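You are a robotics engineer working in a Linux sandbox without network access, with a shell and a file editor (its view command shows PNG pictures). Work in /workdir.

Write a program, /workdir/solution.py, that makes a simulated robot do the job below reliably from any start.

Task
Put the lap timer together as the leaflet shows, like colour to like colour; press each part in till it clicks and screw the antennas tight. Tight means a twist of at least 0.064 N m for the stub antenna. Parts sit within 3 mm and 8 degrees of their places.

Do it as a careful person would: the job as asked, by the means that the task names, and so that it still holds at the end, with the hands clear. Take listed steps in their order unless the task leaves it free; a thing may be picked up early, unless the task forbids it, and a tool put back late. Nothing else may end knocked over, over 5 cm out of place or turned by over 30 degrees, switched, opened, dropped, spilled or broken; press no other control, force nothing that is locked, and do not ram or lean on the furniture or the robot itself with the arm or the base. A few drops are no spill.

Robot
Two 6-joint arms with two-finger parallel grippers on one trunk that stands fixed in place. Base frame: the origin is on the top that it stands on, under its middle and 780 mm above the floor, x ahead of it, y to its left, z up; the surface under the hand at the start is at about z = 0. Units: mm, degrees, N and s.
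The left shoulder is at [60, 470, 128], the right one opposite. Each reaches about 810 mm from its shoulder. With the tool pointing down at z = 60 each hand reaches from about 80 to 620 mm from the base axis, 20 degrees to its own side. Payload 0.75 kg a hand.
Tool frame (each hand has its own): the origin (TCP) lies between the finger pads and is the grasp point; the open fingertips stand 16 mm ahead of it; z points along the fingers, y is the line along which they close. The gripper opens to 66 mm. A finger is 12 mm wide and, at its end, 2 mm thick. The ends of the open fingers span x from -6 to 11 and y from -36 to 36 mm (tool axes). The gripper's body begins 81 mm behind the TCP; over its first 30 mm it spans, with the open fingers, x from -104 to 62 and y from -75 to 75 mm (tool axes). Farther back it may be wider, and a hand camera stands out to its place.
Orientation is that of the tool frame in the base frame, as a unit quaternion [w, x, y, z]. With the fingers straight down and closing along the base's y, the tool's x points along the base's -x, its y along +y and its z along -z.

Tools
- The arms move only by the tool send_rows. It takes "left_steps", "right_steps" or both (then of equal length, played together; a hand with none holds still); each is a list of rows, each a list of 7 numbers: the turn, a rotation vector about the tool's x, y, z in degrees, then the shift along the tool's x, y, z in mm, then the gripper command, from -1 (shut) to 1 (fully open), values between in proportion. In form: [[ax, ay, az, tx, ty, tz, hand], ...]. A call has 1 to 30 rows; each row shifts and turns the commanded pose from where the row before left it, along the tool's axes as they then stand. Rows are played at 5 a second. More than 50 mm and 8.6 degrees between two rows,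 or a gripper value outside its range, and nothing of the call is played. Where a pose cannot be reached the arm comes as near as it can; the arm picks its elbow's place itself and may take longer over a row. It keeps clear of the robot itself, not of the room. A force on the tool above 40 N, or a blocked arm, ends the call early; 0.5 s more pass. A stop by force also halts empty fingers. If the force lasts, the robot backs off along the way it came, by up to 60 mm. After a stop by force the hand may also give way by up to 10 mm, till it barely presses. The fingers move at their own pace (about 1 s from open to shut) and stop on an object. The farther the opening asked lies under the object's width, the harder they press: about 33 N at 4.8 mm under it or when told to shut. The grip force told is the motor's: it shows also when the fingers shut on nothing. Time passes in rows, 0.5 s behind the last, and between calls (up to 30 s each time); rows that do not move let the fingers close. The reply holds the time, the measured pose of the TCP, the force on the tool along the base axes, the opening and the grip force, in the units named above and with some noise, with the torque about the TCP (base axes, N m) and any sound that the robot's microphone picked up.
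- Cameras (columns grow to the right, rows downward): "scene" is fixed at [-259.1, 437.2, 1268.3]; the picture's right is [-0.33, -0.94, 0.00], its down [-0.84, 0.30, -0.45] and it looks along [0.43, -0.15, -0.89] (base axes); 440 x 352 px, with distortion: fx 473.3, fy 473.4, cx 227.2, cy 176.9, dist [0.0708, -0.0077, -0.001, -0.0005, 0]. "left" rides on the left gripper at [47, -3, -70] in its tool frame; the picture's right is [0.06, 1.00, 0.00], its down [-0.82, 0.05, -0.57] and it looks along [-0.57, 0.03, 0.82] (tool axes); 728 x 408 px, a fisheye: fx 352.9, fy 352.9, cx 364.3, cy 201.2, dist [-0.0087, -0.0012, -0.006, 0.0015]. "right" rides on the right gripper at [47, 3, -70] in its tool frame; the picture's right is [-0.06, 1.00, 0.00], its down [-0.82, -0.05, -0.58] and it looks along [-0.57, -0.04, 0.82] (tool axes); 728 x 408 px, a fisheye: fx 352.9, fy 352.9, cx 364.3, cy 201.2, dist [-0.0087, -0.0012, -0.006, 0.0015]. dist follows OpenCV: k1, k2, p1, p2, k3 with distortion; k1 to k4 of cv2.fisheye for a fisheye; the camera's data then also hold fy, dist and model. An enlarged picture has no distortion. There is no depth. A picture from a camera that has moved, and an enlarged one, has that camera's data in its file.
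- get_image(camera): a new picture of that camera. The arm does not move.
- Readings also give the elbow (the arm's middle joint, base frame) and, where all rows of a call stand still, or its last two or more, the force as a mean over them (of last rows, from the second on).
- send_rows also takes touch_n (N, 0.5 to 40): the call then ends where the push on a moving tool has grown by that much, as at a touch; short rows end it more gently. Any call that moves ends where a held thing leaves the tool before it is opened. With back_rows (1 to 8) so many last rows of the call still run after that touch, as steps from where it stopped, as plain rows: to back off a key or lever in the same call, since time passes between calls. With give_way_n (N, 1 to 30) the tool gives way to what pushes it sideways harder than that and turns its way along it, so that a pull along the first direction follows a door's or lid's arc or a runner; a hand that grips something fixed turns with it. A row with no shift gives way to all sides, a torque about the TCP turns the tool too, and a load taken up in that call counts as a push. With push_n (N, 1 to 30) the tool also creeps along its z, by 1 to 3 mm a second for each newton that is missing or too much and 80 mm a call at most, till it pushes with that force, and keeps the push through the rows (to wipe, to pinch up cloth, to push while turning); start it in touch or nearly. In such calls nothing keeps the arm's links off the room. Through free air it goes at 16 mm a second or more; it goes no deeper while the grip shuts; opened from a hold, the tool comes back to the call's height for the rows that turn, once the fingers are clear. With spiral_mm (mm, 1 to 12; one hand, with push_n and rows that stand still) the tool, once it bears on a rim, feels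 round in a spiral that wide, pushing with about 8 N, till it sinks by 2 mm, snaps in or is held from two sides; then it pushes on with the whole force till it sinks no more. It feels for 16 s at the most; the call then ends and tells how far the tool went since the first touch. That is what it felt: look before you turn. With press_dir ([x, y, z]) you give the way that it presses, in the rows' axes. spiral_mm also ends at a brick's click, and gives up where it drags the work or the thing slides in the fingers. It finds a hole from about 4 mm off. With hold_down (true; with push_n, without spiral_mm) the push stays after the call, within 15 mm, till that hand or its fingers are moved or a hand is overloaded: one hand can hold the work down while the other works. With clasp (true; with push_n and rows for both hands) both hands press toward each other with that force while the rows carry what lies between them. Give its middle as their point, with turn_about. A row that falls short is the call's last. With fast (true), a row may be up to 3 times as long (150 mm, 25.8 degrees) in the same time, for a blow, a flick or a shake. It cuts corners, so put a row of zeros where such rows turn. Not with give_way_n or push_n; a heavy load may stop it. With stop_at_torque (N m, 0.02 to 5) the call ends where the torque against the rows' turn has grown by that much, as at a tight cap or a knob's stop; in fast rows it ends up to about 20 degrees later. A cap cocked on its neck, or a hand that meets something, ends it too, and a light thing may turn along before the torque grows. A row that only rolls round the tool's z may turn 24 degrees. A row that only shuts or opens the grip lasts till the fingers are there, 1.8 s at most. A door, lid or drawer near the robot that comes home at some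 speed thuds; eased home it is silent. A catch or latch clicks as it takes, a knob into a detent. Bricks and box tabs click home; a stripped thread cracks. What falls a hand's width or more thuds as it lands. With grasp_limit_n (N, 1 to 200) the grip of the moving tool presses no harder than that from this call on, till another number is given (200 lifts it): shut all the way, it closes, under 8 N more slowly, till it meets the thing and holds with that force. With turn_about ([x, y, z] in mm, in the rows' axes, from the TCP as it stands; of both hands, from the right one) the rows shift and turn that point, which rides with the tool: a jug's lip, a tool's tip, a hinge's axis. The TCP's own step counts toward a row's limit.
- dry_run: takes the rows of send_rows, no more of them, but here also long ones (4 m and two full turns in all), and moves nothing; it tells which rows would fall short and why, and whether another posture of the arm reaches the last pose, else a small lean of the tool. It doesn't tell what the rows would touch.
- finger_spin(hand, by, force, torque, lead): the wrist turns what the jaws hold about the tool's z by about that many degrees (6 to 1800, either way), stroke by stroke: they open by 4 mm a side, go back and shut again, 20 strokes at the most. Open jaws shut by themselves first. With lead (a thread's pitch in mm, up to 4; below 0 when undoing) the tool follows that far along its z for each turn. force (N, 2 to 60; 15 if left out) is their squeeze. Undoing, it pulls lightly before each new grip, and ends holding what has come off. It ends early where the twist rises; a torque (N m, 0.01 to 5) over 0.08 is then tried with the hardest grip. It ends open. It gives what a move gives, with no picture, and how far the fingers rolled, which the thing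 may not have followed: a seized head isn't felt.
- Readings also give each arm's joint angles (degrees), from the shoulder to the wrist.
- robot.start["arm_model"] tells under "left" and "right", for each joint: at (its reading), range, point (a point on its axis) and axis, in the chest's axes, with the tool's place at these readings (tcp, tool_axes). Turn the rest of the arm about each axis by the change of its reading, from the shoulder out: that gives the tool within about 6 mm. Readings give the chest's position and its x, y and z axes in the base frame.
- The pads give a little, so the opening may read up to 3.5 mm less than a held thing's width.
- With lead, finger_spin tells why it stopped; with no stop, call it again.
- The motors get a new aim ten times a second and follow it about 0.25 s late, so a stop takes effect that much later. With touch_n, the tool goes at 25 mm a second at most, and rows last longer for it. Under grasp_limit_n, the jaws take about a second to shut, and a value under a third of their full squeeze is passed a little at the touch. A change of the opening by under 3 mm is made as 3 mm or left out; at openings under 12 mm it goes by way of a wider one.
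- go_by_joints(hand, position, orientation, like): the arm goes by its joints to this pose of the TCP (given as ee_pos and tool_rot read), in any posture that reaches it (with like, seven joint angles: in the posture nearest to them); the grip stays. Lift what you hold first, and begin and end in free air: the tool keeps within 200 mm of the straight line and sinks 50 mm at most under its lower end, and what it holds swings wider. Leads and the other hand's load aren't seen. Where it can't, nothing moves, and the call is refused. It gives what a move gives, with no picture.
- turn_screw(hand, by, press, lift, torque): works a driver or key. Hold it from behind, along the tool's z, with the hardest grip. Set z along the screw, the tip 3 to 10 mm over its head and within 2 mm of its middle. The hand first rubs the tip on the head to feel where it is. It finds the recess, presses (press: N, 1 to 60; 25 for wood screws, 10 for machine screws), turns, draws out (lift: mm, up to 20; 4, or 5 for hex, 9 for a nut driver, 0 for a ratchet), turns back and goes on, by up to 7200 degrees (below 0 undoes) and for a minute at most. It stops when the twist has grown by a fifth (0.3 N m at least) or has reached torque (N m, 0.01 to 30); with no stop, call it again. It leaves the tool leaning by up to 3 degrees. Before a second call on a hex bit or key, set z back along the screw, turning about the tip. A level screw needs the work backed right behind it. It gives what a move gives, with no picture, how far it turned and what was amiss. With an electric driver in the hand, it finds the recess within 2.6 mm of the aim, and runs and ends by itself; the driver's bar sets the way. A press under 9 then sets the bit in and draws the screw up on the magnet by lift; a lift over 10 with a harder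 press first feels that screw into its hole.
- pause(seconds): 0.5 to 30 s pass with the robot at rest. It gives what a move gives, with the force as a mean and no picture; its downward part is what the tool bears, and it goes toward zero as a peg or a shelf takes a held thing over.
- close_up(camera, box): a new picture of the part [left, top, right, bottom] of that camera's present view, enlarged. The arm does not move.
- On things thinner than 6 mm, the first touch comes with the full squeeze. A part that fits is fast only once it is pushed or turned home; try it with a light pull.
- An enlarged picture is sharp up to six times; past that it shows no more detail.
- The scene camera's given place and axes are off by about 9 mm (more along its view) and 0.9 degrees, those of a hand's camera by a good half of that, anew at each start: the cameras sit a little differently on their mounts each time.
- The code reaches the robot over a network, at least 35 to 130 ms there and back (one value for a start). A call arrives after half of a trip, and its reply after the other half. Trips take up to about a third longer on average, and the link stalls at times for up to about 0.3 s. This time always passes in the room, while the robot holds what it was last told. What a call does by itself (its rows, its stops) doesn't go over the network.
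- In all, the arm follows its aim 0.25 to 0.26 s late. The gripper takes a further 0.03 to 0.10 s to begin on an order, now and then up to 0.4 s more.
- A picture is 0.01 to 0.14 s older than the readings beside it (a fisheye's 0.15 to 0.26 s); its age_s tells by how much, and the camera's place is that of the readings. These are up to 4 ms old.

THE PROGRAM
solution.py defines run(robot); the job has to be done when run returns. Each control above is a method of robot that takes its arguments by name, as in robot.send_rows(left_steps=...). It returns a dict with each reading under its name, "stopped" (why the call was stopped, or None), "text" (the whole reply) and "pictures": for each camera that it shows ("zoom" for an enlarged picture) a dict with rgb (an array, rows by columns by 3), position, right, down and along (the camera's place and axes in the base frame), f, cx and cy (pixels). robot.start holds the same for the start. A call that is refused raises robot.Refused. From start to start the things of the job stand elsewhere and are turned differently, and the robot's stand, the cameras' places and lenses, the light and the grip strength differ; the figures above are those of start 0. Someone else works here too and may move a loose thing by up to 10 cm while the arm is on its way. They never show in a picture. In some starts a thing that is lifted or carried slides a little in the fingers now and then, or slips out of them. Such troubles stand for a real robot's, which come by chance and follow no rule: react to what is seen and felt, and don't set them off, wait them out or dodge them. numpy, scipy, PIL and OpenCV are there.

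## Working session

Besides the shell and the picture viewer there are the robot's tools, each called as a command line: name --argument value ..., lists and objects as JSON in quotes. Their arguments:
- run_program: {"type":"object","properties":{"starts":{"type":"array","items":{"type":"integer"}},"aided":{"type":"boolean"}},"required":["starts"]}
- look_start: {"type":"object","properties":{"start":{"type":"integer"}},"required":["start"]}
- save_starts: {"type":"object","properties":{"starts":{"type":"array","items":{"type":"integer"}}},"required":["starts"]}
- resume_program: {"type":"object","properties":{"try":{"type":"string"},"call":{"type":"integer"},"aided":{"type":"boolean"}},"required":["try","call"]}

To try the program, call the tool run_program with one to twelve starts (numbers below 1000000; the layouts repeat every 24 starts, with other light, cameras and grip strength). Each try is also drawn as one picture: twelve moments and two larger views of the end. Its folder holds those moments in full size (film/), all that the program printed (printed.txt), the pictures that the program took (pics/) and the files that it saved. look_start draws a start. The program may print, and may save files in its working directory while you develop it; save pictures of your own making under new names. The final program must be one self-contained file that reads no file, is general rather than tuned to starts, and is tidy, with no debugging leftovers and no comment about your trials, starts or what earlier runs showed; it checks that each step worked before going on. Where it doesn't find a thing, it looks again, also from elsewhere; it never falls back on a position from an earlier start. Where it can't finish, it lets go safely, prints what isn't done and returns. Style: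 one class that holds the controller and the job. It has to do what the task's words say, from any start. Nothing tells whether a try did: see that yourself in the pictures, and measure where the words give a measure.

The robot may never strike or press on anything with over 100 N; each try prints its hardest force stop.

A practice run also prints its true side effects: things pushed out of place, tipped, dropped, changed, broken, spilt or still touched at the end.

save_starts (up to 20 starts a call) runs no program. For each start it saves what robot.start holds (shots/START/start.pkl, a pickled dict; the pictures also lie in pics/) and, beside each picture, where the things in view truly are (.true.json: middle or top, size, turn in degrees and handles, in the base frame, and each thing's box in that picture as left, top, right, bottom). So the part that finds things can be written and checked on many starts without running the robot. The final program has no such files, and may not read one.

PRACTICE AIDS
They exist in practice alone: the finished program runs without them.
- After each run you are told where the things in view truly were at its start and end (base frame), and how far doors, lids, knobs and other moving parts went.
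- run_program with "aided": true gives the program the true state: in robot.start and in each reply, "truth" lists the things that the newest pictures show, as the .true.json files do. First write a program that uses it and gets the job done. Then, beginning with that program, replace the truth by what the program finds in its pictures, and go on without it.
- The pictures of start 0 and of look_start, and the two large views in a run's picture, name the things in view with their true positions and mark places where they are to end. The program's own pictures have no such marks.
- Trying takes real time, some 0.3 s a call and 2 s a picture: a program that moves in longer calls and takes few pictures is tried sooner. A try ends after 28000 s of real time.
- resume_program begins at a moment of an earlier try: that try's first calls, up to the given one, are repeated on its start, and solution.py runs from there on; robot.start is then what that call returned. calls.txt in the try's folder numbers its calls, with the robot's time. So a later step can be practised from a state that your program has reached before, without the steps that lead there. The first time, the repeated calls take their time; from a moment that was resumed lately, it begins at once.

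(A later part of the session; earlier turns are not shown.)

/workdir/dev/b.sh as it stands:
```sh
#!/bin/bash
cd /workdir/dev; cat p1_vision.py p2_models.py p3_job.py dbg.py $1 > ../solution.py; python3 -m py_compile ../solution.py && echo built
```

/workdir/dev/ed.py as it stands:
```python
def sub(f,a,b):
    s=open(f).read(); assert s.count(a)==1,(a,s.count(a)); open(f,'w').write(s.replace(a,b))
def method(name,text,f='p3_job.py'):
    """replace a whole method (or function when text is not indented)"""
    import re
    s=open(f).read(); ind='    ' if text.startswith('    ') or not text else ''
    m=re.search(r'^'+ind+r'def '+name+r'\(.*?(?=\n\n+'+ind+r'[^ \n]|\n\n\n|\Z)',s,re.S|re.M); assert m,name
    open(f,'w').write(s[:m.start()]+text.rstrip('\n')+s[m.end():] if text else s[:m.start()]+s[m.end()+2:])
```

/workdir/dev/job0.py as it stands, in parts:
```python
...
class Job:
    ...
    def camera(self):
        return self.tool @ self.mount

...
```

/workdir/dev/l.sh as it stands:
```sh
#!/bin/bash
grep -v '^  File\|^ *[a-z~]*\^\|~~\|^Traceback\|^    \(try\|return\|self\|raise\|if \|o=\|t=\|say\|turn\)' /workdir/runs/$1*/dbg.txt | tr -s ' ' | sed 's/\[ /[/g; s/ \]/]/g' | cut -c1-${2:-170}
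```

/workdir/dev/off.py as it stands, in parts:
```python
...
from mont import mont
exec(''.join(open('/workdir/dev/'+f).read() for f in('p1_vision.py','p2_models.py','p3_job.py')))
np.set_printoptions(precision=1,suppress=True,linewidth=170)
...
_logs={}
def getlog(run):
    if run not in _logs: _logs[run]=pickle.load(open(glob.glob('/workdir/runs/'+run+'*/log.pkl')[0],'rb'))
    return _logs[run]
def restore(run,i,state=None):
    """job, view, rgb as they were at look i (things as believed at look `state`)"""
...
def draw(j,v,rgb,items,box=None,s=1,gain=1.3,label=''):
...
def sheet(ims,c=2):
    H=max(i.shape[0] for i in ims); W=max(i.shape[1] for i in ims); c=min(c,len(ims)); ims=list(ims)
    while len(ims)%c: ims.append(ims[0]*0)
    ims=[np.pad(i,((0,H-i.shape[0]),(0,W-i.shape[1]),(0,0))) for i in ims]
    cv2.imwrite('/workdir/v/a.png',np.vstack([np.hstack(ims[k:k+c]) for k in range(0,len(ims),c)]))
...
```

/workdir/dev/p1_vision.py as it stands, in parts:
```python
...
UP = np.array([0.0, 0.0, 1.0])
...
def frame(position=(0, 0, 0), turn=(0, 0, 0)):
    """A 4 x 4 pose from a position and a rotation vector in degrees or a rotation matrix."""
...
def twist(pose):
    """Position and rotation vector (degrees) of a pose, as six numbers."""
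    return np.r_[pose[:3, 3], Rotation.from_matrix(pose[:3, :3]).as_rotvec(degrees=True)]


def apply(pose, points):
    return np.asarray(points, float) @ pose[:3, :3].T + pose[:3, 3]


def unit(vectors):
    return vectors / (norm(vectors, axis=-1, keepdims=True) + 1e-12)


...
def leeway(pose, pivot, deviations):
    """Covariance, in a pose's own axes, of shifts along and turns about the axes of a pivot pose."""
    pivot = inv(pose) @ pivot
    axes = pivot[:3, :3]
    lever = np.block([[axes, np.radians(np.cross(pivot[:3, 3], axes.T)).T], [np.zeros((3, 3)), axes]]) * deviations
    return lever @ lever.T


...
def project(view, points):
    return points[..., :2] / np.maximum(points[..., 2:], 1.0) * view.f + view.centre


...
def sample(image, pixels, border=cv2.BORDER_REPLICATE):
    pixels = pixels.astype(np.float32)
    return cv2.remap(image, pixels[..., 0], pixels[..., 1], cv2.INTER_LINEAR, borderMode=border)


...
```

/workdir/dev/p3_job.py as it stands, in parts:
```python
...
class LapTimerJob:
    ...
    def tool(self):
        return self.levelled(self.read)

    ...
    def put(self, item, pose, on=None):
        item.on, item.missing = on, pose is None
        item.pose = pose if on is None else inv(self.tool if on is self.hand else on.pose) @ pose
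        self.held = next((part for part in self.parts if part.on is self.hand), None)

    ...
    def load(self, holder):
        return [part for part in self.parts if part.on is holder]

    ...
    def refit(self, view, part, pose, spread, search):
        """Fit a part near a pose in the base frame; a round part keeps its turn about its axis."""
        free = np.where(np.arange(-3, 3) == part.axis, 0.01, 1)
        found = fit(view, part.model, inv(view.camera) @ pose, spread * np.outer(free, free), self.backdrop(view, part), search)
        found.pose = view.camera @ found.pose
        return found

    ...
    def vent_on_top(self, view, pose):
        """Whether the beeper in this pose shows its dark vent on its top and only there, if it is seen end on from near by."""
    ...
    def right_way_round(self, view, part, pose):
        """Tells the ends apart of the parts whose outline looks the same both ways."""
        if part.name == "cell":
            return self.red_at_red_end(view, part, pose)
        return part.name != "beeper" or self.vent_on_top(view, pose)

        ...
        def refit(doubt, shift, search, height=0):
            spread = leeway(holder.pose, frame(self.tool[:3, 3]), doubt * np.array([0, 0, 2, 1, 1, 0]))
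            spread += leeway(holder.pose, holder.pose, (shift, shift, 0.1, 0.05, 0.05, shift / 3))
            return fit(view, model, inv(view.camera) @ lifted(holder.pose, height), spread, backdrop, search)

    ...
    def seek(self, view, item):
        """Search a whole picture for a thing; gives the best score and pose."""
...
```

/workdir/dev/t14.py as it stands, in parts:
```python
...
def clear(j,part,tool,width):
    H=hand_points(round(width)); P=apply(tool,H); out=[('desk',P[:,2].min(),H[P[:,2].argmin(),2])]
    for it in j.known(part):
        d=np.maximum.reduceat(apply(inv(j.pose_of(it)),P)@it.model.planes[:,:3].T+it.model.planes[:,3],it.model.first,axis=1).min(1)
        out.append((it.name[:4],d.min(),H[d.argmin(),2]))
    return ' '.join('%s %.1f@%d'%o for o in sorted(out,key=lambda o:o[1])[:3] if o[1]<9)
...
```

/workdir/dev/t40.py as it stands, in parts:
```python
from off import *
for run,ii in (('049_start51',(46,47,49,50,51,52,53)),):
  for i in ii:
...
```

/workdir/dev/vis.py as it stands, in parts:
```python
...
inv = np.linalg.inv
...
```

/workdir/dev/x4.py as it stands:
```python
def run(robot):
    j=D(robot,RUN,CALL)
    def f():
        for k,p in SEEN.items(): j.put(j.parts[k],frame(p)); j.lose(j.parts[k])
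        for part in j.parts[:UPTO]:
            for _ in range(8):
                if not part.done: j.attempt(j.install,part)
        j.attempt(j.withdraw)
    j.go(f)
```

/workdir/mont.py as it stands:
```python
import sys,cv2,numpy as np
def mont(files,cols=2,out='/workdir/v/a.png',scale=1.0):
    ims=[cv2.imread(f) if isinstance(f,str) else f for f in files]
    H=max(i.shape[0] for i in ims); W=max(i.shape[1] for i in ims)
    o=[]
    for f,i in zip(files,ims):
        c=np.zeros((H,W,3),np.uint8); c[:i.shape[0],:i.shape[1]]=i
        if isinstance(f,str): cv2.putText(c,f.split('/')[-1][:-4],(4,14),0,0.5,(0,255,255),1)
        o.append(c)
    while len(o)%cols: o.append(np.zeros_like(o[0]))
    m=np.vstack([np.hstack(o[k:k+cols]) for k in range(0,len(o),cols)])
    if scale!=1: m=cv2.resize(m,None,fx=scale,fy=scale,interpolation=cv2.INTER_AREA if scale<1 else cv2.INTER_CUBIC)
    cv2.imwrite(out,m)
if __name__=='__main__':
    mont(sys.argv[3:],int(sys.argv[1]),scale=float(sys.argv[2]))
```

```bash
cd /workdir/dev && cat > t43.py <<'E'
from off import *
ims=[]
for i,c in ((52,None),(54,None),(56,None),(59,None),(63,None),(64,None)):
    j,v,rgb=restore('055_start123',i)
    P=project(v,apply(inv(v.camera),np.array([122,237,11.])))
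    w=110 if i in(52,64) else 200
    x=int(np.clip(P[0]-w/2,0,v.size[0]-w)); y=int(np.clip(P[1]-w/2,0,v.size[1]-w))
    print(i,v.size,v.f,P,norm(v.camera[:3,3]-(122,237,11)))
    ims.append(draw(j,v,rgb,[],(x,y,w,w),400/w,2.2,'p%d'%i))
sheet(ims,3)
E
python3 t43.py; cat p1_vision.py | sed -n 1,344p
```

```text
52 [728 728] 253.5 [347.4 177.1] 254.03160799077642
54 [728 728] 525.6 [368.3 174.1] 164.04793730268864
56 [728 728] 525.6 [369.7 192.5] 172.20674539891178
59 [728 728] 525.6 [371.  219.3] 133.80750084073426
63 [728 728] 525.6 [362.1 221.1] 142.31234214111288
64 [728 728] 253.5 [366.5 238.7] 270.00171161430166
"""Puts the lap timer together with the left arm, guided by its hand camera.

Every thing is described by a few convex solids. Their outlines are fitted to the edges in the hand camera's
pictures, which gives the fingers, the part and its place in one and the same picture, whatever the arm's own errors.
"""
from functools import lru_cache
from itertools import product
from types import SimpleNamespace

import cv2
import numpy as np
from numpy.linalg import inv, norm
from scipy.spatial import ConvexHull
from scipy.spatial.transform import Rotation

COLOURS = dict(red=(165, 40, 38), yellow=(195, 155, 35), green=(50, 130, 60), blue=(42, 72, 150),
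               white=(190, 185, 180), grey=(105, 105, 106), board=(36, 48, 38), black=(30, 28, 27),
               hole=(22, 20, 18), gold=(165, 125, 50), wood=(140, 116, 88), rack=(122, 94, 58),
               silver=(165, 152, 138), pcb=(36, 92, 54), purple=(112, 55, 150), orange=(175, 72, 28),
               cream=(160, 152, 142), brass=(85, 62, 25), vent=(8, 8, 8))
OPPONENT = np.array([[0.35, 0.35, 0.35], [0.71, -0.71, 0.0], [0.41, 0.41, -0.82]], np.float32)
NEAR, WIDE = [174, 0, 554, 380], [64, 0, 664, 408]
DOWN = np.diag([-1.0, 1.0, -1.0, 1.0])
UP = np.array([0.0, 0.0, 1.0])


# Geometry

def frame(position=(0, 0, 0), turn=(0, 0, 0)):
    """A 4 x 4 pose from a position and a rotation vector in degrees or a rotation matrix."""
    pose = np.eye(4)
    turn = np.asarray(turn, float)
    pose[:3, :3] = turn if turn.ndim == 2 else Rotation.from_rotvec(turn, degrees=True).as_matrix()
    pose[:3, 3] = position
    return pose


def twist(pose):
    """Position and rotation vector (degrees) of a pose, as six numbers."""
    return np.r_[pose[:3, 3], Rotation.from_matrix(pose[:3, :3]).as_rotvec(degrees=True)]


def apply(pose, points):
    return np.asarray(points, float) @ pose[:3, :3].T + pose[:3, 3]


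def unit(vectors):
    return vectors / (norm(vectors, axis=-1, keepdims=True) + 1e-12)


def angle(first, second):
    return np.degrees(np.arccos(np.clip((unit(first) * unit(second)).sum(-1), -1, 1)))


def wrap(degrees):
    return (degrees + 180) % 360 - 180


def spin(degrees):
    return frame(turn=(0, 0, degrees))


def lifted(pose, height):
    return frame((0, 0, height)) @ pose


def backed(pose, distance):
    return pose @ frame((0, 0, -distance))


def gap(goal, pose):
    """The shift and the turn, in base axes, from one pose to another."""
    return np.r_[goal[:3, 3] - pose[:3, 3], twist(goal @ inv(pose))[3:]]


def shifted(pose, change):
    """A pose after a shift and a turn about its own origin, both in base axes."""
    return frame(pose[:3, 3] + change[:3], (frame(turn=change[3:]) @ pose)[:3, :3])


def leaning(pose):
    """A pose, and the same leant to each side, as a part leans in a loose hole."""
    sides = [apply(spin(yaw), (1, 0, 0)) for yaw in range(0, 360, 30)]
    return [pose] + [shifted(pose, np.r_[0, 0, 0, lean * side]) for lean, pitch in ((11, 2), (22, 1)) for side in sides[::pitch]]


def plumb(axis):
    """The shortest turn, as a rotation vector in degrees, from straight up to an axis."""
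    return unit(np.cross(UP, axis)) * angle(UP, axis)


def heading(pose):
    """The turn about the vertical that is left when a pose's z is set upright."""
    return twist(frame(turn=-plumb(pose[:3, 2])) @ pose)[5]


def leeway(pose, pivot, deviations):
    """Covariance, in a pose's own axes, of shifts along and turns about the axes of a pivot pose."""
    pivot = inv(pose) @ pivot
    axes = pivot[:3, :3]
    lever = np.block([[axes, np.radians(np.cross(pivot[:3, 3], axes.T)).T], [np.zeros((3, 3)), axes]]) * deviations
    return lever @ lever.T


def block(x, y, size_x, size_y, bottom, top, corner=0.0, bevel=0.0):
    """Corner points of an upright box with rounded corners and a bevelled top."""
    angles = np.radians([0, 30, 60, 90] if corner > 2 else [0, 90] if corner else [45])
    levels = [(bottom, 0), (top - bevel, 0), (top, bevel)] if bevel else [(bottom, 0), (top, 0)]
    return np.array([(x + i * (size_x / 2 - corner - inset + corner * np.cos(a)),
                      y + j * (size_y / 2 - corner - inset + corner * np.sin(a)), z)
                     for z, inset in levels for i in (-1, 1) for j in (-1, 1) for a in angles])


def lathe(x, y, profile, sides=24):
    """Points of an upright round body, from (radius, height) pairs."""
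    angles = np.arange(sides) * 2 * np.pi / sides
    return np.array([(x + r * np.cos(a), y + r * np.sin(a), z) for r, z in profile for a in angles])


def moved(solids, pose):
    return [(apply(pose, points), colour, weight) for points, colour, weight in solids]


def shape(solids):
    """Edges and planes of convex solids, each given as (points, colour, weight of its outline in a fit)."""
    ends, normals, owner, planes, first, count = [], [], [], [], [], 0
    for index, (points, _, _) in enumerate(solids):
        hull = ConvexHull(points)
        faces = hull.equations
        for face, (corners, neighbours) in enumerate(zip(hull.simplices, hull.neighbors)):
            for k, other in enumerate(neighbours):
                if other > face and faces[face, :3] @ faces[other, :3] < 0.9999:
                    ends.append((count + corners[k - 1], count + corners[k - 2]))
                    normals.append((faces[face, :3], faces[other, :3]))
                    owner.append(index)
        first.append(len(planes))
        planes.extend(np.unique(faces.round(5), axis=0))
        count += len(points)
    return SimpleNamespace(solids=solids, points=np.vstack([s[0] for s in solids]), ends=np.array(ends),
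                           normals=np.array(normals), owner=np.array(owner), planes=np.array(planes, np.float32),
                           first=np.array(first), colours=np.array([COLOURS[s[1]] for s in solids], float),
                           weights=np.array([s[2] for s in solids], float))


def skin(model):
    """Points along a model's edges and, wider apart, on its faces."""
    def thinned(points, pitch):
        return points[np.unique((points / pitch).round(), axis=0, return_index=True)[1]]

    edges = [np.linspace(a, b, 2 + int(norm(b - a) / 9)) for a, b in model.points[model.ends]]
    faces = [np.linspace(np.linspace(a, b, 14), np.linspace(a, c, 14), 14).reshape(-1, 3)
             for points, _, _ in model.solids for a, b, c in points[ConvexHull(points).simplices]]
    return np.vstack([thinned(np.vstack(edges), 2), thinned(np.vstack(faces), 14)])


def cast(model, pose, rays):
    """Distance to the first solid along each camera ray, and which solid that is."""
    back = inv(pose)
    slope = (rays @ back[:3, :3].T).astype(np.float32) @ model.planes[:, :3].T
    slope[np.abs(slope) < 1e-9] = 1e-9
    depth = -(model.planes[:, :3] @ back[:3, 3] + model.planes[:, 3]).astype(np.float32) / slope
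    enter = np.maximum.reduceat(np.where(slope < 0, depth, -1e9), model.first, axis=1)
    leave = np.minimum.reduceat(np.where(slope > 0, depth, 1e9), model.first, axis=1)
    enter = np.where((enter < leave) & (enter > 0), enter, np.inf)
    return enter.min(1), enter.argmin(1)


# Pictures

def camera_pose(picture):
    axes = Rotation.from_matrix(np.array([picture[k] for k in ("right", "down", "along")]).T).as_matrix()
    return frame(picture["position"], axes)


def white_balance(rgb):
    """The gain for each colour channel that gives the desk, the warmer of the bright areas, its usual colour."""
    pixels = rgb.reshape(-1, 3).astype(float)
    pixels = pixels[pixels.sum(1) > 0.7 * np.percentile(pixels.sum(1), 70)]
    warmth = np.clip((pixels[:, 0] - pixels[:, 2]) / pixels.sum(1) * 700 + 50, 0, 255).astype(np.uint8)
    return COLOURS["wood"] / np.median(pixels[warmth > cv2.threshold(warmth, 0, 1, cv2.THRESH_OTSU)[0]], axis=0)


def make_view(picture, gain):
    """An undistorted picture, ready for fitting."""
    rgb = cv2.GaussianBlur((picture["rgb"] * gain).astype(np.float32), (0, 0), 0.8)
    return SimpleNamespace(tones=rgb @ OPPONENT.T, hsv=cv2.cvtColor(rgb, cv2.COLOR_RGB2HSV), f=picture["f"],
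                           centre=np.array([picture["cx"], picture["cy"]]), size=np.array(rgb.shape[1::-1]))


def project(view, points):
    return points[..., :2] / np.maximum(points[..., 2:], 1.0) * view.f + view.centre


def rays_of(view, pixels):
    flat = (np.asarray(pixels, float) - view.centre) / view.f
    return unit(np.concatenate([flat, np.ones_like(flat[..., :1])], -1))


def sample(image, pixels, border=cv2.BORDER_REPLICATE):
    pixels = pixels.astype(np.float32)
    return cv2.remap(image, pixels[..., 0], pixels[..., 1], cv2.INTER_LINEAR, borderMode=border)


def blobs(view, colour):
    """Middles and areas, in pixels, of the patches of a colour. Black is taken with and without its grey sheen."""
    hue, saturation, value = cv2.split(view.hsv)
    if colour == "black":
        masks, way = [value < 52, (value < 52) | (value < 85) & (saturation < 0.27)], cv2.MORPH_OPEN
    else:
        wanted = cv2.cvtColor(np.float32([[COLOURS[colour]]]), cv2.COLOR_RGB2HSV)[0, 0, 0]
        width, least = (11, 0.58) if wanted < 70 else (26, 0.3)
        masks, way = [(np.abs(wrap(hue - wanted)) < width) & (saturation > least) & (value > 55)], cv2.MORPH_CLOSE
    patches = []
    for mask in masks:
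        _, _, stats, middles = cv2.connectedComponentsWithStats(cv2.morphologyEx(mask.astype(np.uint8), way, np.ones((5, 5))))
        patches += [(middle, area) for middle, area in zip(middles[1:], stats[1:, cv2.CC_STAT_AREA])
                    if all(norm(middle - other) > 3 for other, _ in patches)]
    return patches


def paleness(view):
    """A picture that is 1 on paper and paint, -1 on wood and 0 on anything dark."""
    _, saturation, value = cv2.split(view.hsv)
    return np.clip((0.27 - saturation) * 15, -1, 1) * (value > 60)


def outline(view, model, pose, others, count=500):
    """Visible points of a model's outlines, with their direction and the change of colour across them."""
    eye = inv(pose)[:3, 3]
    a, b = model.points[model.ends[:, 0]], model.points[model.ends[:, 1]]
    facing = np.einsum("eki,ei->ek", model.normals, eye - a) > 0
    pa, pb = apply(pose, a), apply(pose, b)
    ua, ub = project(view, pa), project(view, pb)
    keep = (facing[:, 0] != facing[:, 1]) & (model.weights[model.owner] > 0) & (pa[:, 2] > 15) & (pb[:, 2] > 15)
    keep &= (np.maximum(ua, ub) > 0).all(1) & (np.minimum(ua, ub) < view.size).all(1)
    length = np.where(keep, np.minimum(norm(ub - ua, axis=1), 800), 0)
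    total = np.cumsum(length)
    marks = np.arange(1.0, total[-1], max(2.0, total[-1] / (2 * count)))
    edge = np.searchsorted(total, marks)
    part = ((total[edge] - marks) / length[edge])[:, None]
    points = a[edge] * (1 - part) + b[edge] * part
    pixels = project(view, apply(pose, points))
    out = unit(ub - ua)[edge] @ np.array([[0, 1], [-1, 0]])
    towards = project(view, apply(pose, points + 0.1 * model.normals[edge].sum(1))) - pixels
    out *= np.sign((out * towards).sum(1))[:, None]
    inside = ((pixels > 3) & (pixels < view.size - 4)).all(1)
    edge, points, pixels, out = (v[inside] for v in (edge, points, pixels, out))
    rays = rays_of(view, np.vstack([pixels - 1.2 * out, pixels + 2.0 * out]))
    depth, solid = cast(model, pose, rays)
    colour = np.where(np.isfinite(depth)[:, None], model.colours[solid], COLOURS["wood"])
    own = np.where(np.isfinite(depth), solid, -1)
    for other, other_pose in others:
        other_depth, other_solid = cast(other, other_pose, rays)
        nearer = other_depth < depth
        depth[nearer], colour[nearer], own[nearer] = other_depth[nearer], other.colours[other_solid[nearer]], -1
    n, solid = len(edge), model.owner[edge]
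    step = (colour[n:] - colour[:n]) @ OPPONENT.T
    seen = (own[:n] == solid) & (norm(step, axis=1) > 18) & (depth[n:] > norm(points - eye, axis=1) - 2.5)
    return SimpleNamespace(points=points[seen], out=out[seen], step=step[seen], solid=solid[seen], edge=edge[seen],
                           weight=model.weights[solid[seen]], light=(colour[n:] + colour[:n])[seen] @ OPPONENT[0] / 2)


def response(change, step):
    """How well changes of colour agree with the expected steps: about 1 for a full match."""
    size = norm(step, axis=1)[:, None]
    along = np.einsum("nki,ni->nk", change, step) / size
    aside = np.sqrt(np.maximum((change ** 2).sum(2) - along ** 2, 0))
    return (along - 0.5 * aside) / (0.45 * size)


def match(view, marks, pixels, span):
    """For each outline point, the offset to the best edge within span pixels, and its strength."""
    offsets = np.arange(-span - 3, span + 4)
    profile = sample(view.tones, pixels[:, None] + offsets[:, None] * marks.out[:, None])
    shade = np.clip(marks.light / (profile[..., 0].mean(1) + 1), 1, 2)
    strength = shade[:, None] * response(profile[:, 4:] - profile[:, :-4], marks.step)
    left, mid, right = strength[:, :-2], strength[:, 1:-1], strength[:, 2:]
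    peaks = np.where((mid >= left) & (mid > right), np.clip(mid, 0, 1.5), 0)
    best = (np.sqrt(peaks) * np.exp(-0.5 * (offsets[3:-3] / span) ** 2)).argmax(1)
    rows = np.arange(len(best))
    left, mid, right, peak = (v[rows, best] for v in (left, mid, right, peaks))
    fine = np.clip(0.5 * (left - right) / np.minimum(left - 2 * mid + right, -1e-6), -0.5, 0.5)
    return offsets[3:-3][best] + fine, np.clip((peak - 0.15) / 0.35, 0, 1)


def best_shift(view, marks, pixels, span):
    """The shift in the picture that lays an outline best on the picture's edges."""
    stride = max(1, len(pixels) // 200)
    pixels, out, step = pixels[::stride], marks.out[::stride], marks.step[::stride]
    pitch = max(2.0, span / 20)
    line = np.arange(-span, span + 1, pitch)
    shifts = np.stack(np.meshgrid(line, line), -1).reshape(-1, 2)
    soft = cv2.GaussianBlur(view.tones, (0, 0), 0.5 * pitch)
    spots = pixels[:, None] + shifts
    change = sample(soft, spots + pitch * out[:, None]) - sample(soft, spots - pitch * out[:, None])
    score = marks.weight[::stride] @ np.clip(response(change, step), 0, 1)
    return shifts[(score * (1 - 0.1 * (shifts ** 2).sum(1) / span ** 2)).argmax()]


def slopes(view, pose, points):
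    """Pixel motion of model points for a shift (mm) and a turn (degrees) in the model's own axes."""
    seen = apply(pose, points)
    lens = np.zeros((len(points), 2, 3))
    lens[:, 0, 0] = lens[:, 1, 1] = view.f / seen[:, 2]
    lens[:, :, 2] = -view.f * seen[:, :2] / seen[:, 2:] ** 2
    lens = lens @ pose[:3, :3]
    return np.concatenate([lens, np.radians(np.cross(points[:, None], lens))], 2)


def fit(view, model, guess, spread, others=(), search=0, spans=(12, 8, 5, 3, 3, 3)):
    """Fit a model's pose in the camera to the picture's edges.

    spread is the covariance of the guess in the model's own axes, others are (model, pose) pairs that hide it or
    lie behind it, and search is how many pixels the guess may be off. The score is the matched share of the outline.
    """
    prior, pose = inv(spread), guess
    for turn, span in enumerate(((search,) if search else ()) + tuple(spans)):
        if turn < 3 or turn == len(spans) - 2:
            marks = outline(view, model, pose, others)
        if len(marks.points) < 15:
            return SimpleNamespace(pose=guess, score=0.0, count=0)
        pixels = project(view, apply(pose, marks.points))
        if search and turn == 0:
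            offset = marks.out @ best_shift(view, marks, pixels, span)
            strength, span = np.ones(len(offset)), 1e3
        else:
            offset, strength = match(view, marks, pixels, span)
        goal = (pixels * marks.out).sum(1) + offset
        for _ in range(3):
            miss = goal - (project(view, apply(pose, marks.points)) * marks.out).sum(1)
            rows = np.einsum("ni,nij->nj", marks.out, slopes(view, pose, marks.points))
            noise = 1.5 + 0.5 * min(span, 12)
            weight = marks.weight * strength / (1 + (miss / (0.3 * span)) ** 2) / noise ** 2
            change = np.linalg.solve(rows.T @ (rows * weight[:, None]) + prior,
                                     rows.T @ (weight * miss) - prior @ twist(inv(guess) @ pose))
            pose = pose @ frame(change[:3], change[3:])
    close = np.abs(miss) < 1 + 0.2 * view.f / apply(pose, marks.points)[:, 2]
    score = np.average(strength * close, weights=marks.weight)
    return SimpleNamespace(pose=pose, score=score, count=len(miss))


def merit(found):
    """Ranks fits of one thing: a good match counts, and so does a long visible outline."""
    return found.score * found.count ** 0.5
```

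View /workdir/v/a.png

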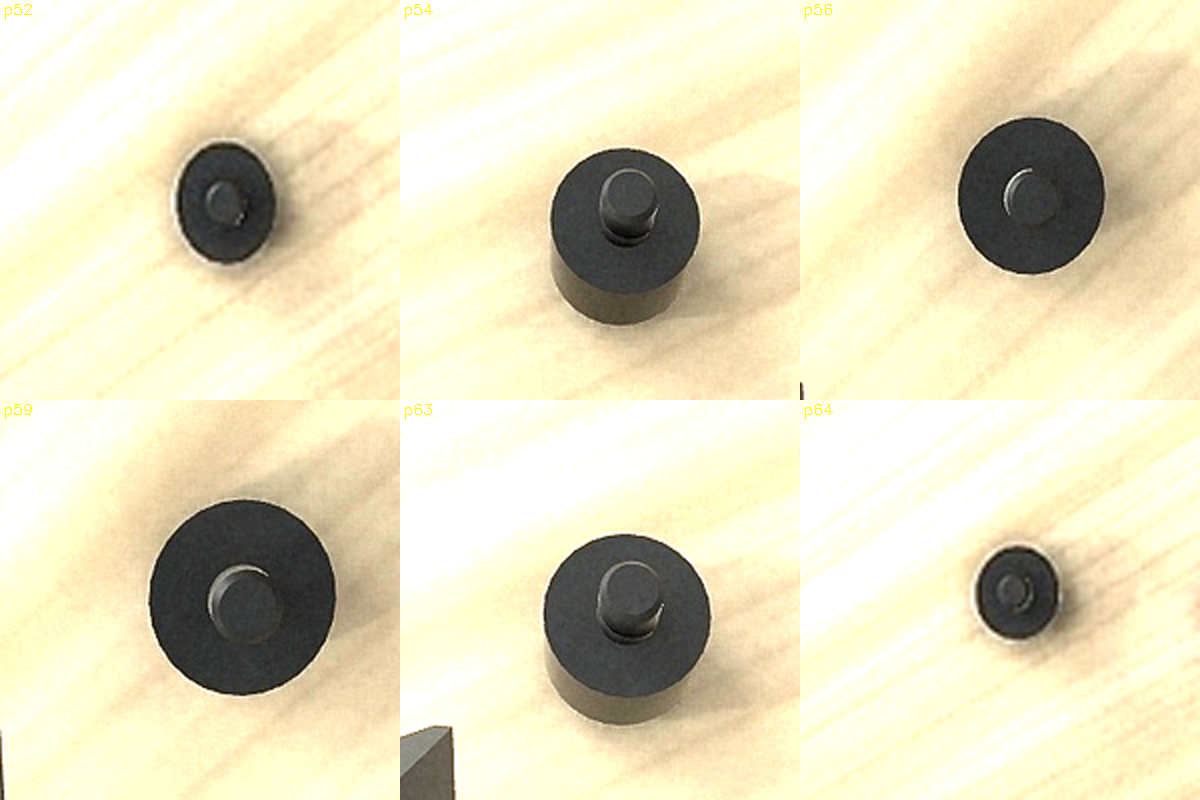

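```bash
cd /workdir/dev && ls ../runs | grep -E '^05[012]' ; cat > t44.py <<'E'
# collect near views of a loose beeper with a fitted pose: (rgb crop data, pose, truly upside down)
from off import *
import off,os
out=[]
flip={'055_start123':51,'049_start51':None}
for d in sorted(glob.glob('/workdir/runs/0[45]*/log.pkl')):
    run=d.split('/')[-2]
    if int(run[:3])<44: continue
    log=getlog(run)
    for i,l in enumerate(log[:-1]):
        b=[t for t in log[i+1]['things'] if t[0]=='beeper'][0]
        if b[1] is None or b[2] is not None:
            b=[t for t in l['things'] if t[0]=='beeper'][0]
            if b[1] is None or b[2] is not None: continue
        cam=l['read']@l['mount']
        if norm(cam[:3,3]-b[1][:3,3])>300 or abs(b[1][2,2])<0.9: continue
        j,v,rgb=restore(run,i); P=project(v,apply(inv(v.camera),b[1][:3,3]))
        if not((P>60)&(P<v.size-60)).all(): continue
        j.put(j.parts[5],b[1]); p=j.parts[5]
        f=j.refit(v,p,b[1],leeway(b[1],b[1],(6,6,4,1,1,1)),20)
        if f.score<0.55: continue
        out.append((run,i,f.pose,f.score))
    off._logs.clear()
pickle.dump(out,open('vent.pkl','wb'))
import collections
print(len(out),collections.Counter((r,p[2,2]>0) for r,i,p,s in out if r[:3] in('050','051','052') or r in flip))
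E
time python3 t44.py
```

```text
050_start55
051_start51
052_start55
260 Counter({('055_start123', np.True_): 12, ('051_start51', np.False_): 8, ('049_start51', np.True_): 5, ('055_start123', np.False_): 3})
real	2m33.402s
user	3m12.827s
sys	0m1.796s
```

```bash
cd /workdir/dev && cat > t45.py <<'E'
from off import *
import off
D=pickle.load(open('vent.pkl','rb')); out=[]; last=None
for run,i,pose,sc in D:
    if run!=last: off._logs.clear(); last=run
    j,v,rgb=restore(run,i); p=j.parts[5]
    rec=dict(run=run,i=i,h=[])
    for q in (pose,pose@frame((0,0,31),(180,0,0))):
        f=j.refit(v,p,q,leeway(q,q,(2,2,2,1,1,1)),0)
        P=inv(v.camera)@f.pose; eye=inv(P)[:3,3]-15*UP
        g=np.linspace(-12,12,97); z=22 if eye[2]>0 else 9
        pts=np.stack([*np.meshgrid(g,g),np.full((97,97),z)],-1)
        rec['h'].append(dict(up=eye[2]>0,dist=norm(eye),cos=abs(unit(eye)[2]),f=v.f,score=f.score,img=sample(v.tones,project(v,apply(P,pts)))[...,0],old=j.vent_on_top(v,f.pose)))
    out.append(rec)
pickle.dump(out,open('vent2.pkl','wb'))
for r in out:
    if r['run'] in('055_start123','049_start51','051_start51'): print(r['run'],r['i'],[(bool(h['up']),round(h['dist']),round(h['cos'],2),round(h['score'],2),bool(h['old'])) for h in r['h']])
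E
time python3 t45.py
```

```text
049_start51 47 [(True, 166, np.float64(0.96), np.float64(0.92), True), (False, 166, np.float64(0.96), np.float64(0.9), False)]
049_start51 51 [(True, 175, np.float64(0.99), np.float64(0.68), False), (False, 174, np.float64(0.99), np.float64(0.85), True)]
049_start51 52 [(True, 136, np.float64(1.0), np.float64(0.76), False), (False, 136, np.float64(1.0), np.float64(1.0), True)]
049_start51 53 [(True, 108, np.float64(1.0), np.float64(0.76), False), (False, 108, np.float64(1.0), np.float64(1.0), True)]
049_start51 54 [(True, 87, np.float64(0.99), np.float64(0.76), False), (False, 87, np.float64(0.99), np.float64(1.0), True)]
051_start51 3 [(False, 177, np.float64(1.0), np.float64(1.0), True), (True, 177, np.float64(1.0), np.float64(0.76), False)]
051_start51 4 [(False, 139, np.float64(0.54), np.float64(0.76), True), (True, 139, np.float64(0.55), np.float64(0.58), True)]
051_start51 5 [(False, 113, np.float64(0.42), np.float64(0.85), True), (True, 113, np.float64(0.42), np.float64(0.61), True)]
051_start51 6 [(False, 90, np.float64(0.46), np.float64(0.86), True), (True, 90, np.float64(0.45), np.float64(0.65), True)]
051_start51 9 [(False, 169, np.float64(0.9), np.float64(0.89), False), (True, 170, np.float64(0.9), np.float64(0.7), False)]
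051_start51 10 [(False, 140, np.float64(0.92), np.float64(0.87), True), (True, 140, np.float64(0.92), np.float64(0.66), False)]
051_start51 11 [(False, 113, np.float64(0.95), np.float64(0.75), True), (True, 113, np.float64(0.95), np.float64(0.59), False)]
051_start51 12 [(False, 90, np.float64(0.98), np.float64(0.84), True), (True, 90, np.float64(0.98), np.float64(0.64), False)]
055_start123 49 [(True, 167, np.float64(0.96), np.float64(0.9), True), (False, 167, np.float64(0.96), np.float64(0.89), False)]
055_start123 50 [(True, 139, np.float64(0.95), np.float64(0.92), True), (False, 139, np.float64(0.95), np.float64(0.89), False)]
055_start123 58 [(True, 169, np.float64(0.92), np.float64(0.71), True), (False, 169, np.float64(0.91), np.float64(0.88), False)]
055_start123 59 [(True, 136, np.float64(1.0), np.float64(0.77), False), (False, 136, np.float64(1.0), np.float64(1.0), True)]
055_start123 62 [(False, 181, np.float64(1.0), np.float64(1.0), True), (True, 181, np.float64(1.0), np.float64(0.76), False)]
055_start123 63 [(False, 148, np.float64(0.94), np.float64(0.87), False), (True, 148, np.float64(0.94), np.float64(0.68), False)]
055_start123 70 [(True, 168, np.float64(0.92), np.float64(0.7), True), (False, 168, np.float64(0.92), np.float64(0.9), False)]
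055_start123 71 [(True, 138, np.float64(1.0), np.float64(0.77), False), (False, 138, np.float64(1.0), np.float64(1.0), True)]
055_start123 78 [(True, 169, np.float64(0.92), np.float64(0.74), True), (False, 169, np.float64(0.92), np.float64(0.88), False)]
055_start123 79 [(True, 136, np.float64(1.0), np.float64(0.77), False), (False, 136, np.float64(1.0), np.float64(1.0), True)]
055_start123 86 [(True, 169, np.float64(0.92), np.float64(0.69), True), (False, 169, np.float64(0.92), np.float64(0.88), False)]
055_start123 87 [(True, 134, np.float64(1.0), np.float64(0.77), False), (False, 134, np.float64(1.0), np.float64(1.0), True)]
055_start123 94 [(True, 168, np.float64(0.92), np.float64(0.71), True), (False, 168, np.float64(0.92), np.float64(0.9), False)]
055_start123 95 [(True, 134, np.float64(1.0), np.float64(0.76), False), (False, 134, np.float64(1.0), np.float64(1.0), True)]
055_start123 98 [(False, 180, np.float64(1.0), np.float64(1.0), True), (True, 180, np.float64(1.0), np.float64(0.77), False)]
real	1m1.768s
user	1m39.700s
sys	0m0.654s
```

```bash
cd /workdir/dev && cat > t46.py <<'E'
from off import *
R=pickle.load(open('vent2.pkl','rb'))
def flipped(r): return r['run']=='051_start51' or r['run']=='049_start51' and r['i']>=51 or r['run']=='055_start123' and r['i']>=52
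def feat(img):
    g=np.linspace(-12,12,97); X,Y=np.meshgrid(g,g); r=np.hypot(X,Y)
    face=np.median(img[(r>5)&(r<8.5)])
    k=np.argmin(np.where(r<1.2,img,1e9)); x,y=X.flat[k],Y.flat[k]
    ring=img[np.abs(r-3.2)<0.2]
    return img.flat[k]/face,np.median(img[r<0.9])/face,ring.min()/face
rows=[]
for r in R:
    up=[h for h in r['h'] if h['up']]; dn=[h for h in r['h'] if not h['up']]
    if len(up)!=1: continue
    up,dn=up[0],dn[0]
    rows.append((flipped(r),up['dist'],up['cos'],up['f'],up['score']-dn['score'],*feat(up['img']),*feat(dn['img'])))
rows=np.array(rows,float); np.set_printoptions(precision=2)
for fl in (0,1):
  for name,m in (('near end-on',(rows[:,1]<220)&(rows[:,2]>0.75)&(rows[:,3]>400)),('near slant',(rows[:,1]<220)&(rows[:,2]<=0.75)&(rows[:,3]>400)),('wide',rows[:,3]<400)):
    s=rows[m&(rows[:,0]==fl)]
    print('flipped' if fl else 'upright',name,len(s))
    if len(s): print(np.percentile(s[:,4:],(0,2,10,50,90,98,100),axis=0).T)
E
python3 t46.py
```

```text
upright near end-on 184
[[-0.01  0.    0.01  0.03  0.05  0.07  0.12]
 [ 0.    0.    0.01  0.04  0.18  0.32  0.99]
 [ 0.01  0.02  0.04  0.1   0.25  0.4   1.  ]
 [ 0.1   0.77  0.84  0.91  0.95  0.97  0.97]
 [ 0.    0.    0.01  0.05  0.2   0.32  0.99]
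 [ 0.01  0.02  0.04  0.12  0.32  0.46  1.01]
 [ 0.1   0.76  0.83  0.91  0.95  0.97  0.97]]
upright near slant 28
[[0.03 0.04 0.05 0.09 0.18 0.2  0.22]
 [0.   0.01 0.02 0.04 0.08 0.1  0.12]
 [0.02 0.03 0.04 0.09 0.28 0.39 0.4 ]
 [0.91 0.91 0.91 0.94 0.96 0.97 0.98]
 [0.01 0.01 0.02 0.08 0.75 0.96 0.98]
 [0.37 0.51 0.66 0.86 1.   1.02 1.03]
 [0.04 0.05 0.07 0.33 0.6  0.66 0.67]]
upright wide 12
[[0.02 0.02 0.02 0.04 0.06 0.08 0.08]
 [0.05 0.05 0.05 0.11 0.27 0.37 0.39]
 [0.11 0.11 0.11 0.22 0.39 0.47 0.49]
 [0.9  0.91 0.94 0.96 0.98 0.99 0.99]
 [0.05 0.05 0.05 0.12 0.28 0.36 0.38]
 [0.11 0.11 0.12 0.34 0.47 0.48 0.48]
 [0.7  0.72 0.8  0.94 0.97 0.98 0.98]]
flipped near end-on 22
[[-0.24 -0.24 -0.24 -0.22 -0.18 -0.15 -0.14]
 [ 0.55  0.55  0.57  1.04  1.11  1.15  1.18]
 [ 0.83  0.86  0.91  1.12  1.2   1.24  1.25]
 [ 0.27  0.28  0.31  0.83  0.95  0.98  0.98]
 [ 0.39  0.39  0.44  1.01  1.11  1.16  1.2 ]
 [ 0.79  0.81  0.84  1.12  1.17  1.24  1.26]
 [ 0.24  0.25  0.31  0.83  0.96  0.98  0.98]]
flipped near slant 3
[[-0.24 -0.24 -0.24 -0.22 -0.19 -0.18 -0.18]
 [ 0.09  0.09  0.09  0.11  0.12  0.12  0.12]
 [ 0.1   0.11  0.11  0.13  0.14  0.14  0.14]
 [ 0.05  0.05  0.06  0.08  0.1   0.11  0.11]
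 [ 0.09  0.09  0.09  0.11  0.12  0.12  0.12]
 [ 0.1   0.1   0.11  0.13  0.14  0.14  0.14]
 [ 0.05  0.05  0.05  0.08  0.09  0.09  0.09]]
flipped wide 0
```

```bash
cd /workdir/dev && python3 - <<'E'
from ed import *
method('vent_on_top','''    def vent_on_top(self, view, part, pose):
        """Whether the beeper in this pose matches better than turned over; seen end on from near by, only its vent tells."""
        eye = (inv(pose) @ view.camera)[:3, 3] - 15 * UP
        if norm(eye) > 220 or abs(unit(eye)[2]) < 0.6:
            return True
        this, other = (self.refit(view, part, way, leeway(way, way, (2, 2, 2, 1, 1, 1)), 0).score
                       for way in (pose, pose @ frame((0, 0, 31), (180, 0, 0))))
        return this - other > -0.07 * np.sign(eye[2])
''')
sub('p3_job.py','self.vent_on_top(view, pose)','self.vent_on_top(view, part, pose)')
E
cat > t47.py <<'E'
from off import *
import off
for run,idx in (('055_start123',(49,52,54,56,58,59,60,62,63,64,66)),('051_start51',(3,4,9,10)),('049_start51',(47,51,52))):
  for i in idx:
    j,v,rgb=restore(run,i); j2,_,_=restore(run,i+1); p=j.parts[5]
    j.lean,j.rise=j2.lean,j2.rise; v.camera=j.tool@j.mount
    j.put(p,None); res=[]
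    for last in (frame((130,230,0)),):
        p.last_seen=last if run[:3]=='055' else None; t=time.time(); s,q=j.seek(v,p); res.append((round(s,2),None if q is None else twist(q),round(time.time()-t,1)))
    print(run,i,res)
E
python3 t47.py
```

```text
055_start123 49 [(np.float64(0.86), array([175.3, 228.1,   1. ,   0. ,   0. ,   0.8]), 4.6)]
055_start123 52 [(np.float64(0.77), array([ 125.3,  241.3,   24.1,   -0.1, -180. ,    0. ]), 1.2)]
055_start123 54 [(np.float64(0.67), array([125.2, 239.8,  26.4,   1.6, 180. ,  -0. ]), 0.9)]
055_start123 56 [(np.float64(0.78), array([125.7, 238.8,  17.5,  -0.2, 180. ,  -0. ]), 0.9)]
055_start123 58 [(np.float64(0.66), array([124.5, 240.6,  26.8,   1.4, 180. ,  -0. ]), 1.1)]
055_start123 59 [(np.float64(0.77), array([125. , 240.5,  23.4,   0.3, 180. ,  -0. ]), 1.4)]
055_start123 60 [(np.float64(0.77), array([123.1, 241.6,  -1.6,  -0. ,   0. ,  -0.2]), 1.1)]
055_start123 62 [(np.float64(0.78), array([126.1, 238.7,  17.5,   0.3, 180. ,  -0. ]), 2.4)]
055_start123 63 [(np.float64(0.65), array([123.9, 240.2,  25.4,   1.1, 180. ,  -0. ]), 1.4)]
055_start123 64 [(np.float64(0.75), array([ 125.9,  239. ,   20.6,   -0.3, -180. ,    0. ]), 1.2)]
055_start123 66 [(np.float64(0.65), array([124.5, 240.2,  27. ,  -2.2, 180. ,  -0. ]), 0.9)]
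051_start51 3 [(np.float64(0.8), array([  82.5,  237.6,   21. ,    0.6, -172.2,   -3.5]), 0.7)]
051_start51 4 [(np.float64(0.75), array([  79.4,  235.3,   24.1,   -1.4, -180. ,    0. ]), 1.6)]
051_start51 9 [(np.float64(0.69), array([164.5, 222.8,  24.8,   1.7, 180. ,  -0. ]), 2.8)]
051_start51 10 [(np.float64(0.67), array([ 164.9,  222.7,   24.3,   -0.5, -180. ,    0. ]), 4.3)]
049_start51 47 [(np.float64(0.92), array([175.4, 228. ,  -0.1,   0. ,   0. ,  -0.6]), 2.6)]
049_start51 51 [(np.float64(0.8), array([  81.2,  238.3,   22.5,    0.2, -180. ,   -0. ]), 1.0)]
049_start51 52 [(np.float64(0.8), array([  81.6,  237.5,   23.7,   -0.3, -180. ,   -0. ]), 1.5)]
```

```bash
cd /workdir/dev && ./b.sh x4.py; echo "RUN,CALL,SEEN,UPTO='055_start123',191,{5:(175,228,1)},6" >> ../solution.py
```

```text
built
```

resume_program --try "055_start123" --call 191

```text
start 123: the program ran to its end; ended at 409 s after 84 calls; force stops 0; side effects: none; picture: runs/056_start123/film.png
truly, at the start (base frame, mm): red receiver card middle [193.0, 42.0, 24.0], turned -90.0 degrees; yellow receiver card middle [193.0, 134.0, 24.0], turned -90.0 degrees; green receiver card middle [193.0, -4.0, 24.0], turned -90.0 degrees; blue receiver card middle [193.0, 88.0, 24.0], turned -90.0 degrees; processor card middle [239.0, 107.0, 24.0], turned -90.0 degrees; round beeper middle [173.0, 225.0, 11.0], turned -142.0 degrees; purple cell middle [436.0, 25.0, 9.0], turned 46.0 degrees; purple cell middle [149.0, 311.0, 9.0], turned -76.0 degrees; timer hood middle [327.0, 484.0, 32.0], turned -167.0 degrees; stub antenna middle [353.0, 134.0, 39.0], turned -90.0 degrees; stub antenna middle [353.0, 88.0, 39.0], turned -90.0 degrees; stub antenna middle [353.0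, 42.0, 39.0], turned -90.0 degrees; stub antenna middle [353.0, -4.0, 39.0], turned -90.0 degrees; timer parts rack middle [272.0, 65.0, 10.0], turned -90.0 degrees; timer base middle [297.0, 290.0, 18.0], turned -90.0 degrees; flight battery middle [367.0, -250.0, 19.0], turned -90.0 degrees
truly, at the end (base frame, mm): red receiver card middle [310.0, 351.0, 31.0], turned -90.0 degrees; yellow receiver card middle [310.0, 313.0, 32.0], turned -90.0 degrees; green receiver card middle [310.0, 275.0, 32.0], turned -89.0 degrees; blue receiver card middle [310.0, 237.0, 31.0], turned -89.0 degrees; processor card middle [275.0, 321.0, 31.0], turned -89.0 degrees; round beeper middle [279.0, 243.0, 23.0], turned -54.0 degrees; purple cell middle [436.0, 25.0, 9.0], turned 46.0 degrees; purple cell middle [149.0, 311.0, 9.0], turned -76.0 degrees; timer hood middle [327.0, 484.0, 32.0], turned -167.0 degrees; stub antenna middle [353.0, 134.0, 39.0], turned -90.0 degrees; stub antenna middle [353.0, 88.0, 39.0], turned -90.0 degrees; stub antenna middle [353.0, 42.0, 39.0], turned -90.0 degrees; stub antenna middle [353.0, -4.0, 39.0], turned -90.0 degrees; spare motor middle [311.0, -453.0, 20.0], turned -35.0 degrees; flight battery middle [367.0, -350.0, 19.0], turned -90.0 degrees; spare motor middle [305.0, -497.0, 20.0], turned -110.0 degrees
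```

```bash
cd /workdir/dev && ./l.sh 056_start123 200 | grep -v ' base \| rack ' | head -90
```

```text
===== beeper #191 p0
 travelled 3s #192 t 260.5 tool [173.3 227. 198.8 0. -0. -35.2] F [0.69, -0.44, -2.84] T [-0.18, -0.12, 0.0] w 65.8 elb 492.8
 p0 seek beeper 0.74 [124.5 241.9 23.8 0.1 -180. 0.] 1s
 grip cost 530 DETOUR tool [134.7 236. 18.2 10.2 38.1 -28.8] open 36 3.9s
 travelled 7s #195 t 270.2 tool [181.3 208.4 85.8 10.1 38.1 -29.] F [0.49, -0.7, 2.3] T [0.1, 0.15, 0.0] w 35.9 elb 351.1
 p2 seek beeper 0.89 [124.4 240.3 26.4 2.1 180. -0.] 1s
 grip cost 436 DETOUR tool [134.5 234.1 20.8 10.7 38. -30.1] open 36 3.2s
 travelled 5s #198 t 276.2 tool [180.2 205.5 86.5 10.4 38.1 -30.] F [-3.31, 4.89, -0.18] T [-0.16, -0.14, 0.09] w 35.9 elb 349.0
 p3 sight 0.88/150 0.88/150 [124.5 240.2 26.2 2.1 179.9 -0.1]
 p4 sight 0.85/177 0.85/177 [124.2 240.1 25.6 2.1 180. -0.]
 p5 sight 0.74/213 0.80/213 [124.3 239.8 24.9 -2.1 -179.9 -0.]
 reached [-0.8 0.2 0.2]
 grip #206 t 284.6 tool [133.5 234.4 19.2 10.9 38.2 -30.1] F [0.46, 0.92, 4.67] T [-0.13, -0.09, 0.02] w 20.5 elb 340.0
SET DOWN
 travelled 12s #210 t 294.5 tool [159.8 214.2 73.2 -49.5 -33.7 -104.4] F [1.31, -0.15, 2.48] T [-0.04, 0.11, -0.22] w 20.5 elb 468.1
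 ! call 213 ["stopped in row 9: touch"]
===== beeper #216 p7
 grip cost 176 DETOUR tool [154.1 199.1 23. 7.4 26.5 -114.] open 31 4.6s
 travelled 9s #219 t 313.6 tool [165.1 165.3 100.7 7.7 26.4 -113.9] F [0.57, -0.61, 2.84] T [0.22, -0.01, 0.0] w 31.5 elb 349.9
 p8 seek beeper 0.95 [162.8 225.6 10.2 85.5 57.3 -85.8] 1s
 grip cost 176 DETOUR tool [157.6 205.4 20.9 7.7 26.8 -113.1] open 31 5.0s
 travelled 7s #222 t 322.1 tool [166.5 173.5 99.6 7.4 27. -113.3] F [2.38, -7.2, -0.67] T [0.18, 0.15, 0.04] w 31.5 elb 352.1
 p9 sight 0.80/173 0.32/176 [162.5 224.2 11.3 86.2 57.2 -86.]
 p10 sight 0.96/215 [162.9 223.7 12.4 86.4 57. -86.2]
 p11 sight 0.84/257 0.27/230 [163.2 223.5 12.8 85.9 57.1 -86.1]
 reached [0.6 0.3 -0.]
 grip #231 t 331.8 tool [157.1 203.5 22.5 8.2 26.9 -114.] F [-0.67, 1.25, 2.18] T [-0.16, -0.09, -0.01] w 20.5 elb 338.1
SET DOWN
 travelled 7s #234 t 338.9 tool [157. 209.1 77.7 -19.7 -13.3 -112.] F [2.39, -4.25, -0.49] T [0.1, 0.03, -0.08] w 20.5 elb 484.1
 ! call 237 ["stopped in row 9: touch"]
===== beeper #240 p13
 grip cost 131 tool [155.5 205.1 22.4 17.7 -6.5 55.6] open 42 3.1s
 travelled 9s #241 t 357.3 tool [160.8 179.6 109.7 16.9 -5. 55.8] F [-1.57, 5.32, -1.17] T [-0.22, 0.01, 0.05] w 42.5 elb 382.2
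 p14 seek beeper 0.14 [247. 276.2 20.1 72.2 9. -151.4] 1s
 p14 seek beeper 0.94 [162.2 220.7 7.5 52.2 31. -109.6] 1s
 grip cost 134 tool [158.1 206.2 26.8 25.7 -2. 38.4] open 42 2.8s
 travelled 6s #244 t 364.5 tool [166.4 170.8 103.2 25.5 -2.2 38.1] F [-1.96, 5.73, -0.87] T [-0.14, -0.1, -0.04] w 42.5 elb 347.0
 p15 sight 0.89/165 0.92/147 [162. 221.8 6.2 51. 31.6 -109.4]
 p16 sight 0.85/199 0.88/179 [161.9 221.8 6.5 50.7 32.9 -108.7]
 BEARS [1.8, -3.3, 14.6] #250
 p17 sight 0.96/240 1.00/213 [161.6 221.3 6.9 50. 34. -108.2]
 reached [0.6 0.7 3.2]
 grip #252 t 373.1 tool [159.3 206.7 24.9 26.6 -1. 39.6] F [1.25, -1.95, 7.86] T [-0.08, -0.06, -0.02] w 20.5 elb 334.9
 travelled 10s #255 t 381.4 tool [274.7 159.6 88.6 42. 17. -129.] F [-1.88, 5.07, 0.9] T [0.19, 0.05, 0.14] w 20.5 elb 326.8
 held 0.98 0.98/1 [8.1 -0.1 -21.7 45.4 -12.1 -143.9] miss [-4.2 -81.9 44.3] h 44.3
 held 0.71 0.71/1 [8.1 -0.1 -21.7 45.4 -12.1 -143.9] miss [-0.3 0.1 30.4] h 30.4
 held 0.79 0.79/1 [8.1 -0.1 -21.7 45.4 -12.1 -143.9] miss [-0.4 0.8 14.4] h 14.4
 held 0.75 0.75/1 [8.1 -0.1 -21.7 45.4 -12.1 -143.9] miss [-0.3 1.9 5.7] h 5.7
 peck from [-0.1 -0.1 1.7] #265
 held 0.79 0.79/1 [8.1 -0.1 -21.7 45.4 -12.1 -143.9] miss [-0.6 0. -2.6] h -2.6
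 before #267 t 394.4 tool [278.1 240.6 39.1 40.5 17. -129.7] F [-0.7, -1.0, 2.5] T [0.18, -0.05, 0.07] w 20.5 elb 357.2
 ! call 268 ['heard: snap', "stopped in row 12: touch"]
 pushed #269 t 399.1 tool [277.7 240.5 35.2 41.3 16.3 -129.9] F [0.65, -0.27, 0.02] T [-0.07, 0.01, -0.05] w 20.5 elb 355.1
 seat 1.00 30 [-13.4 -50.9 10.6 0.1 0.8 75.] off 0.4
 travelled 4s #275 t 409.4 tool [368.6 398.9 261.3 -0.6 9.4 -0.5] F [-5.32, 0.99, -3.78] T [0.02, -0.23, 0.0] w 28.4 elb 459.2
FZ [-5.3 -5.3 -0.2 3.6 9.4 14.6]
WALL 584 {'send_rows': 163, 'close_up': 43} cpu 39 calls 275 pics 24 t 409.4
```

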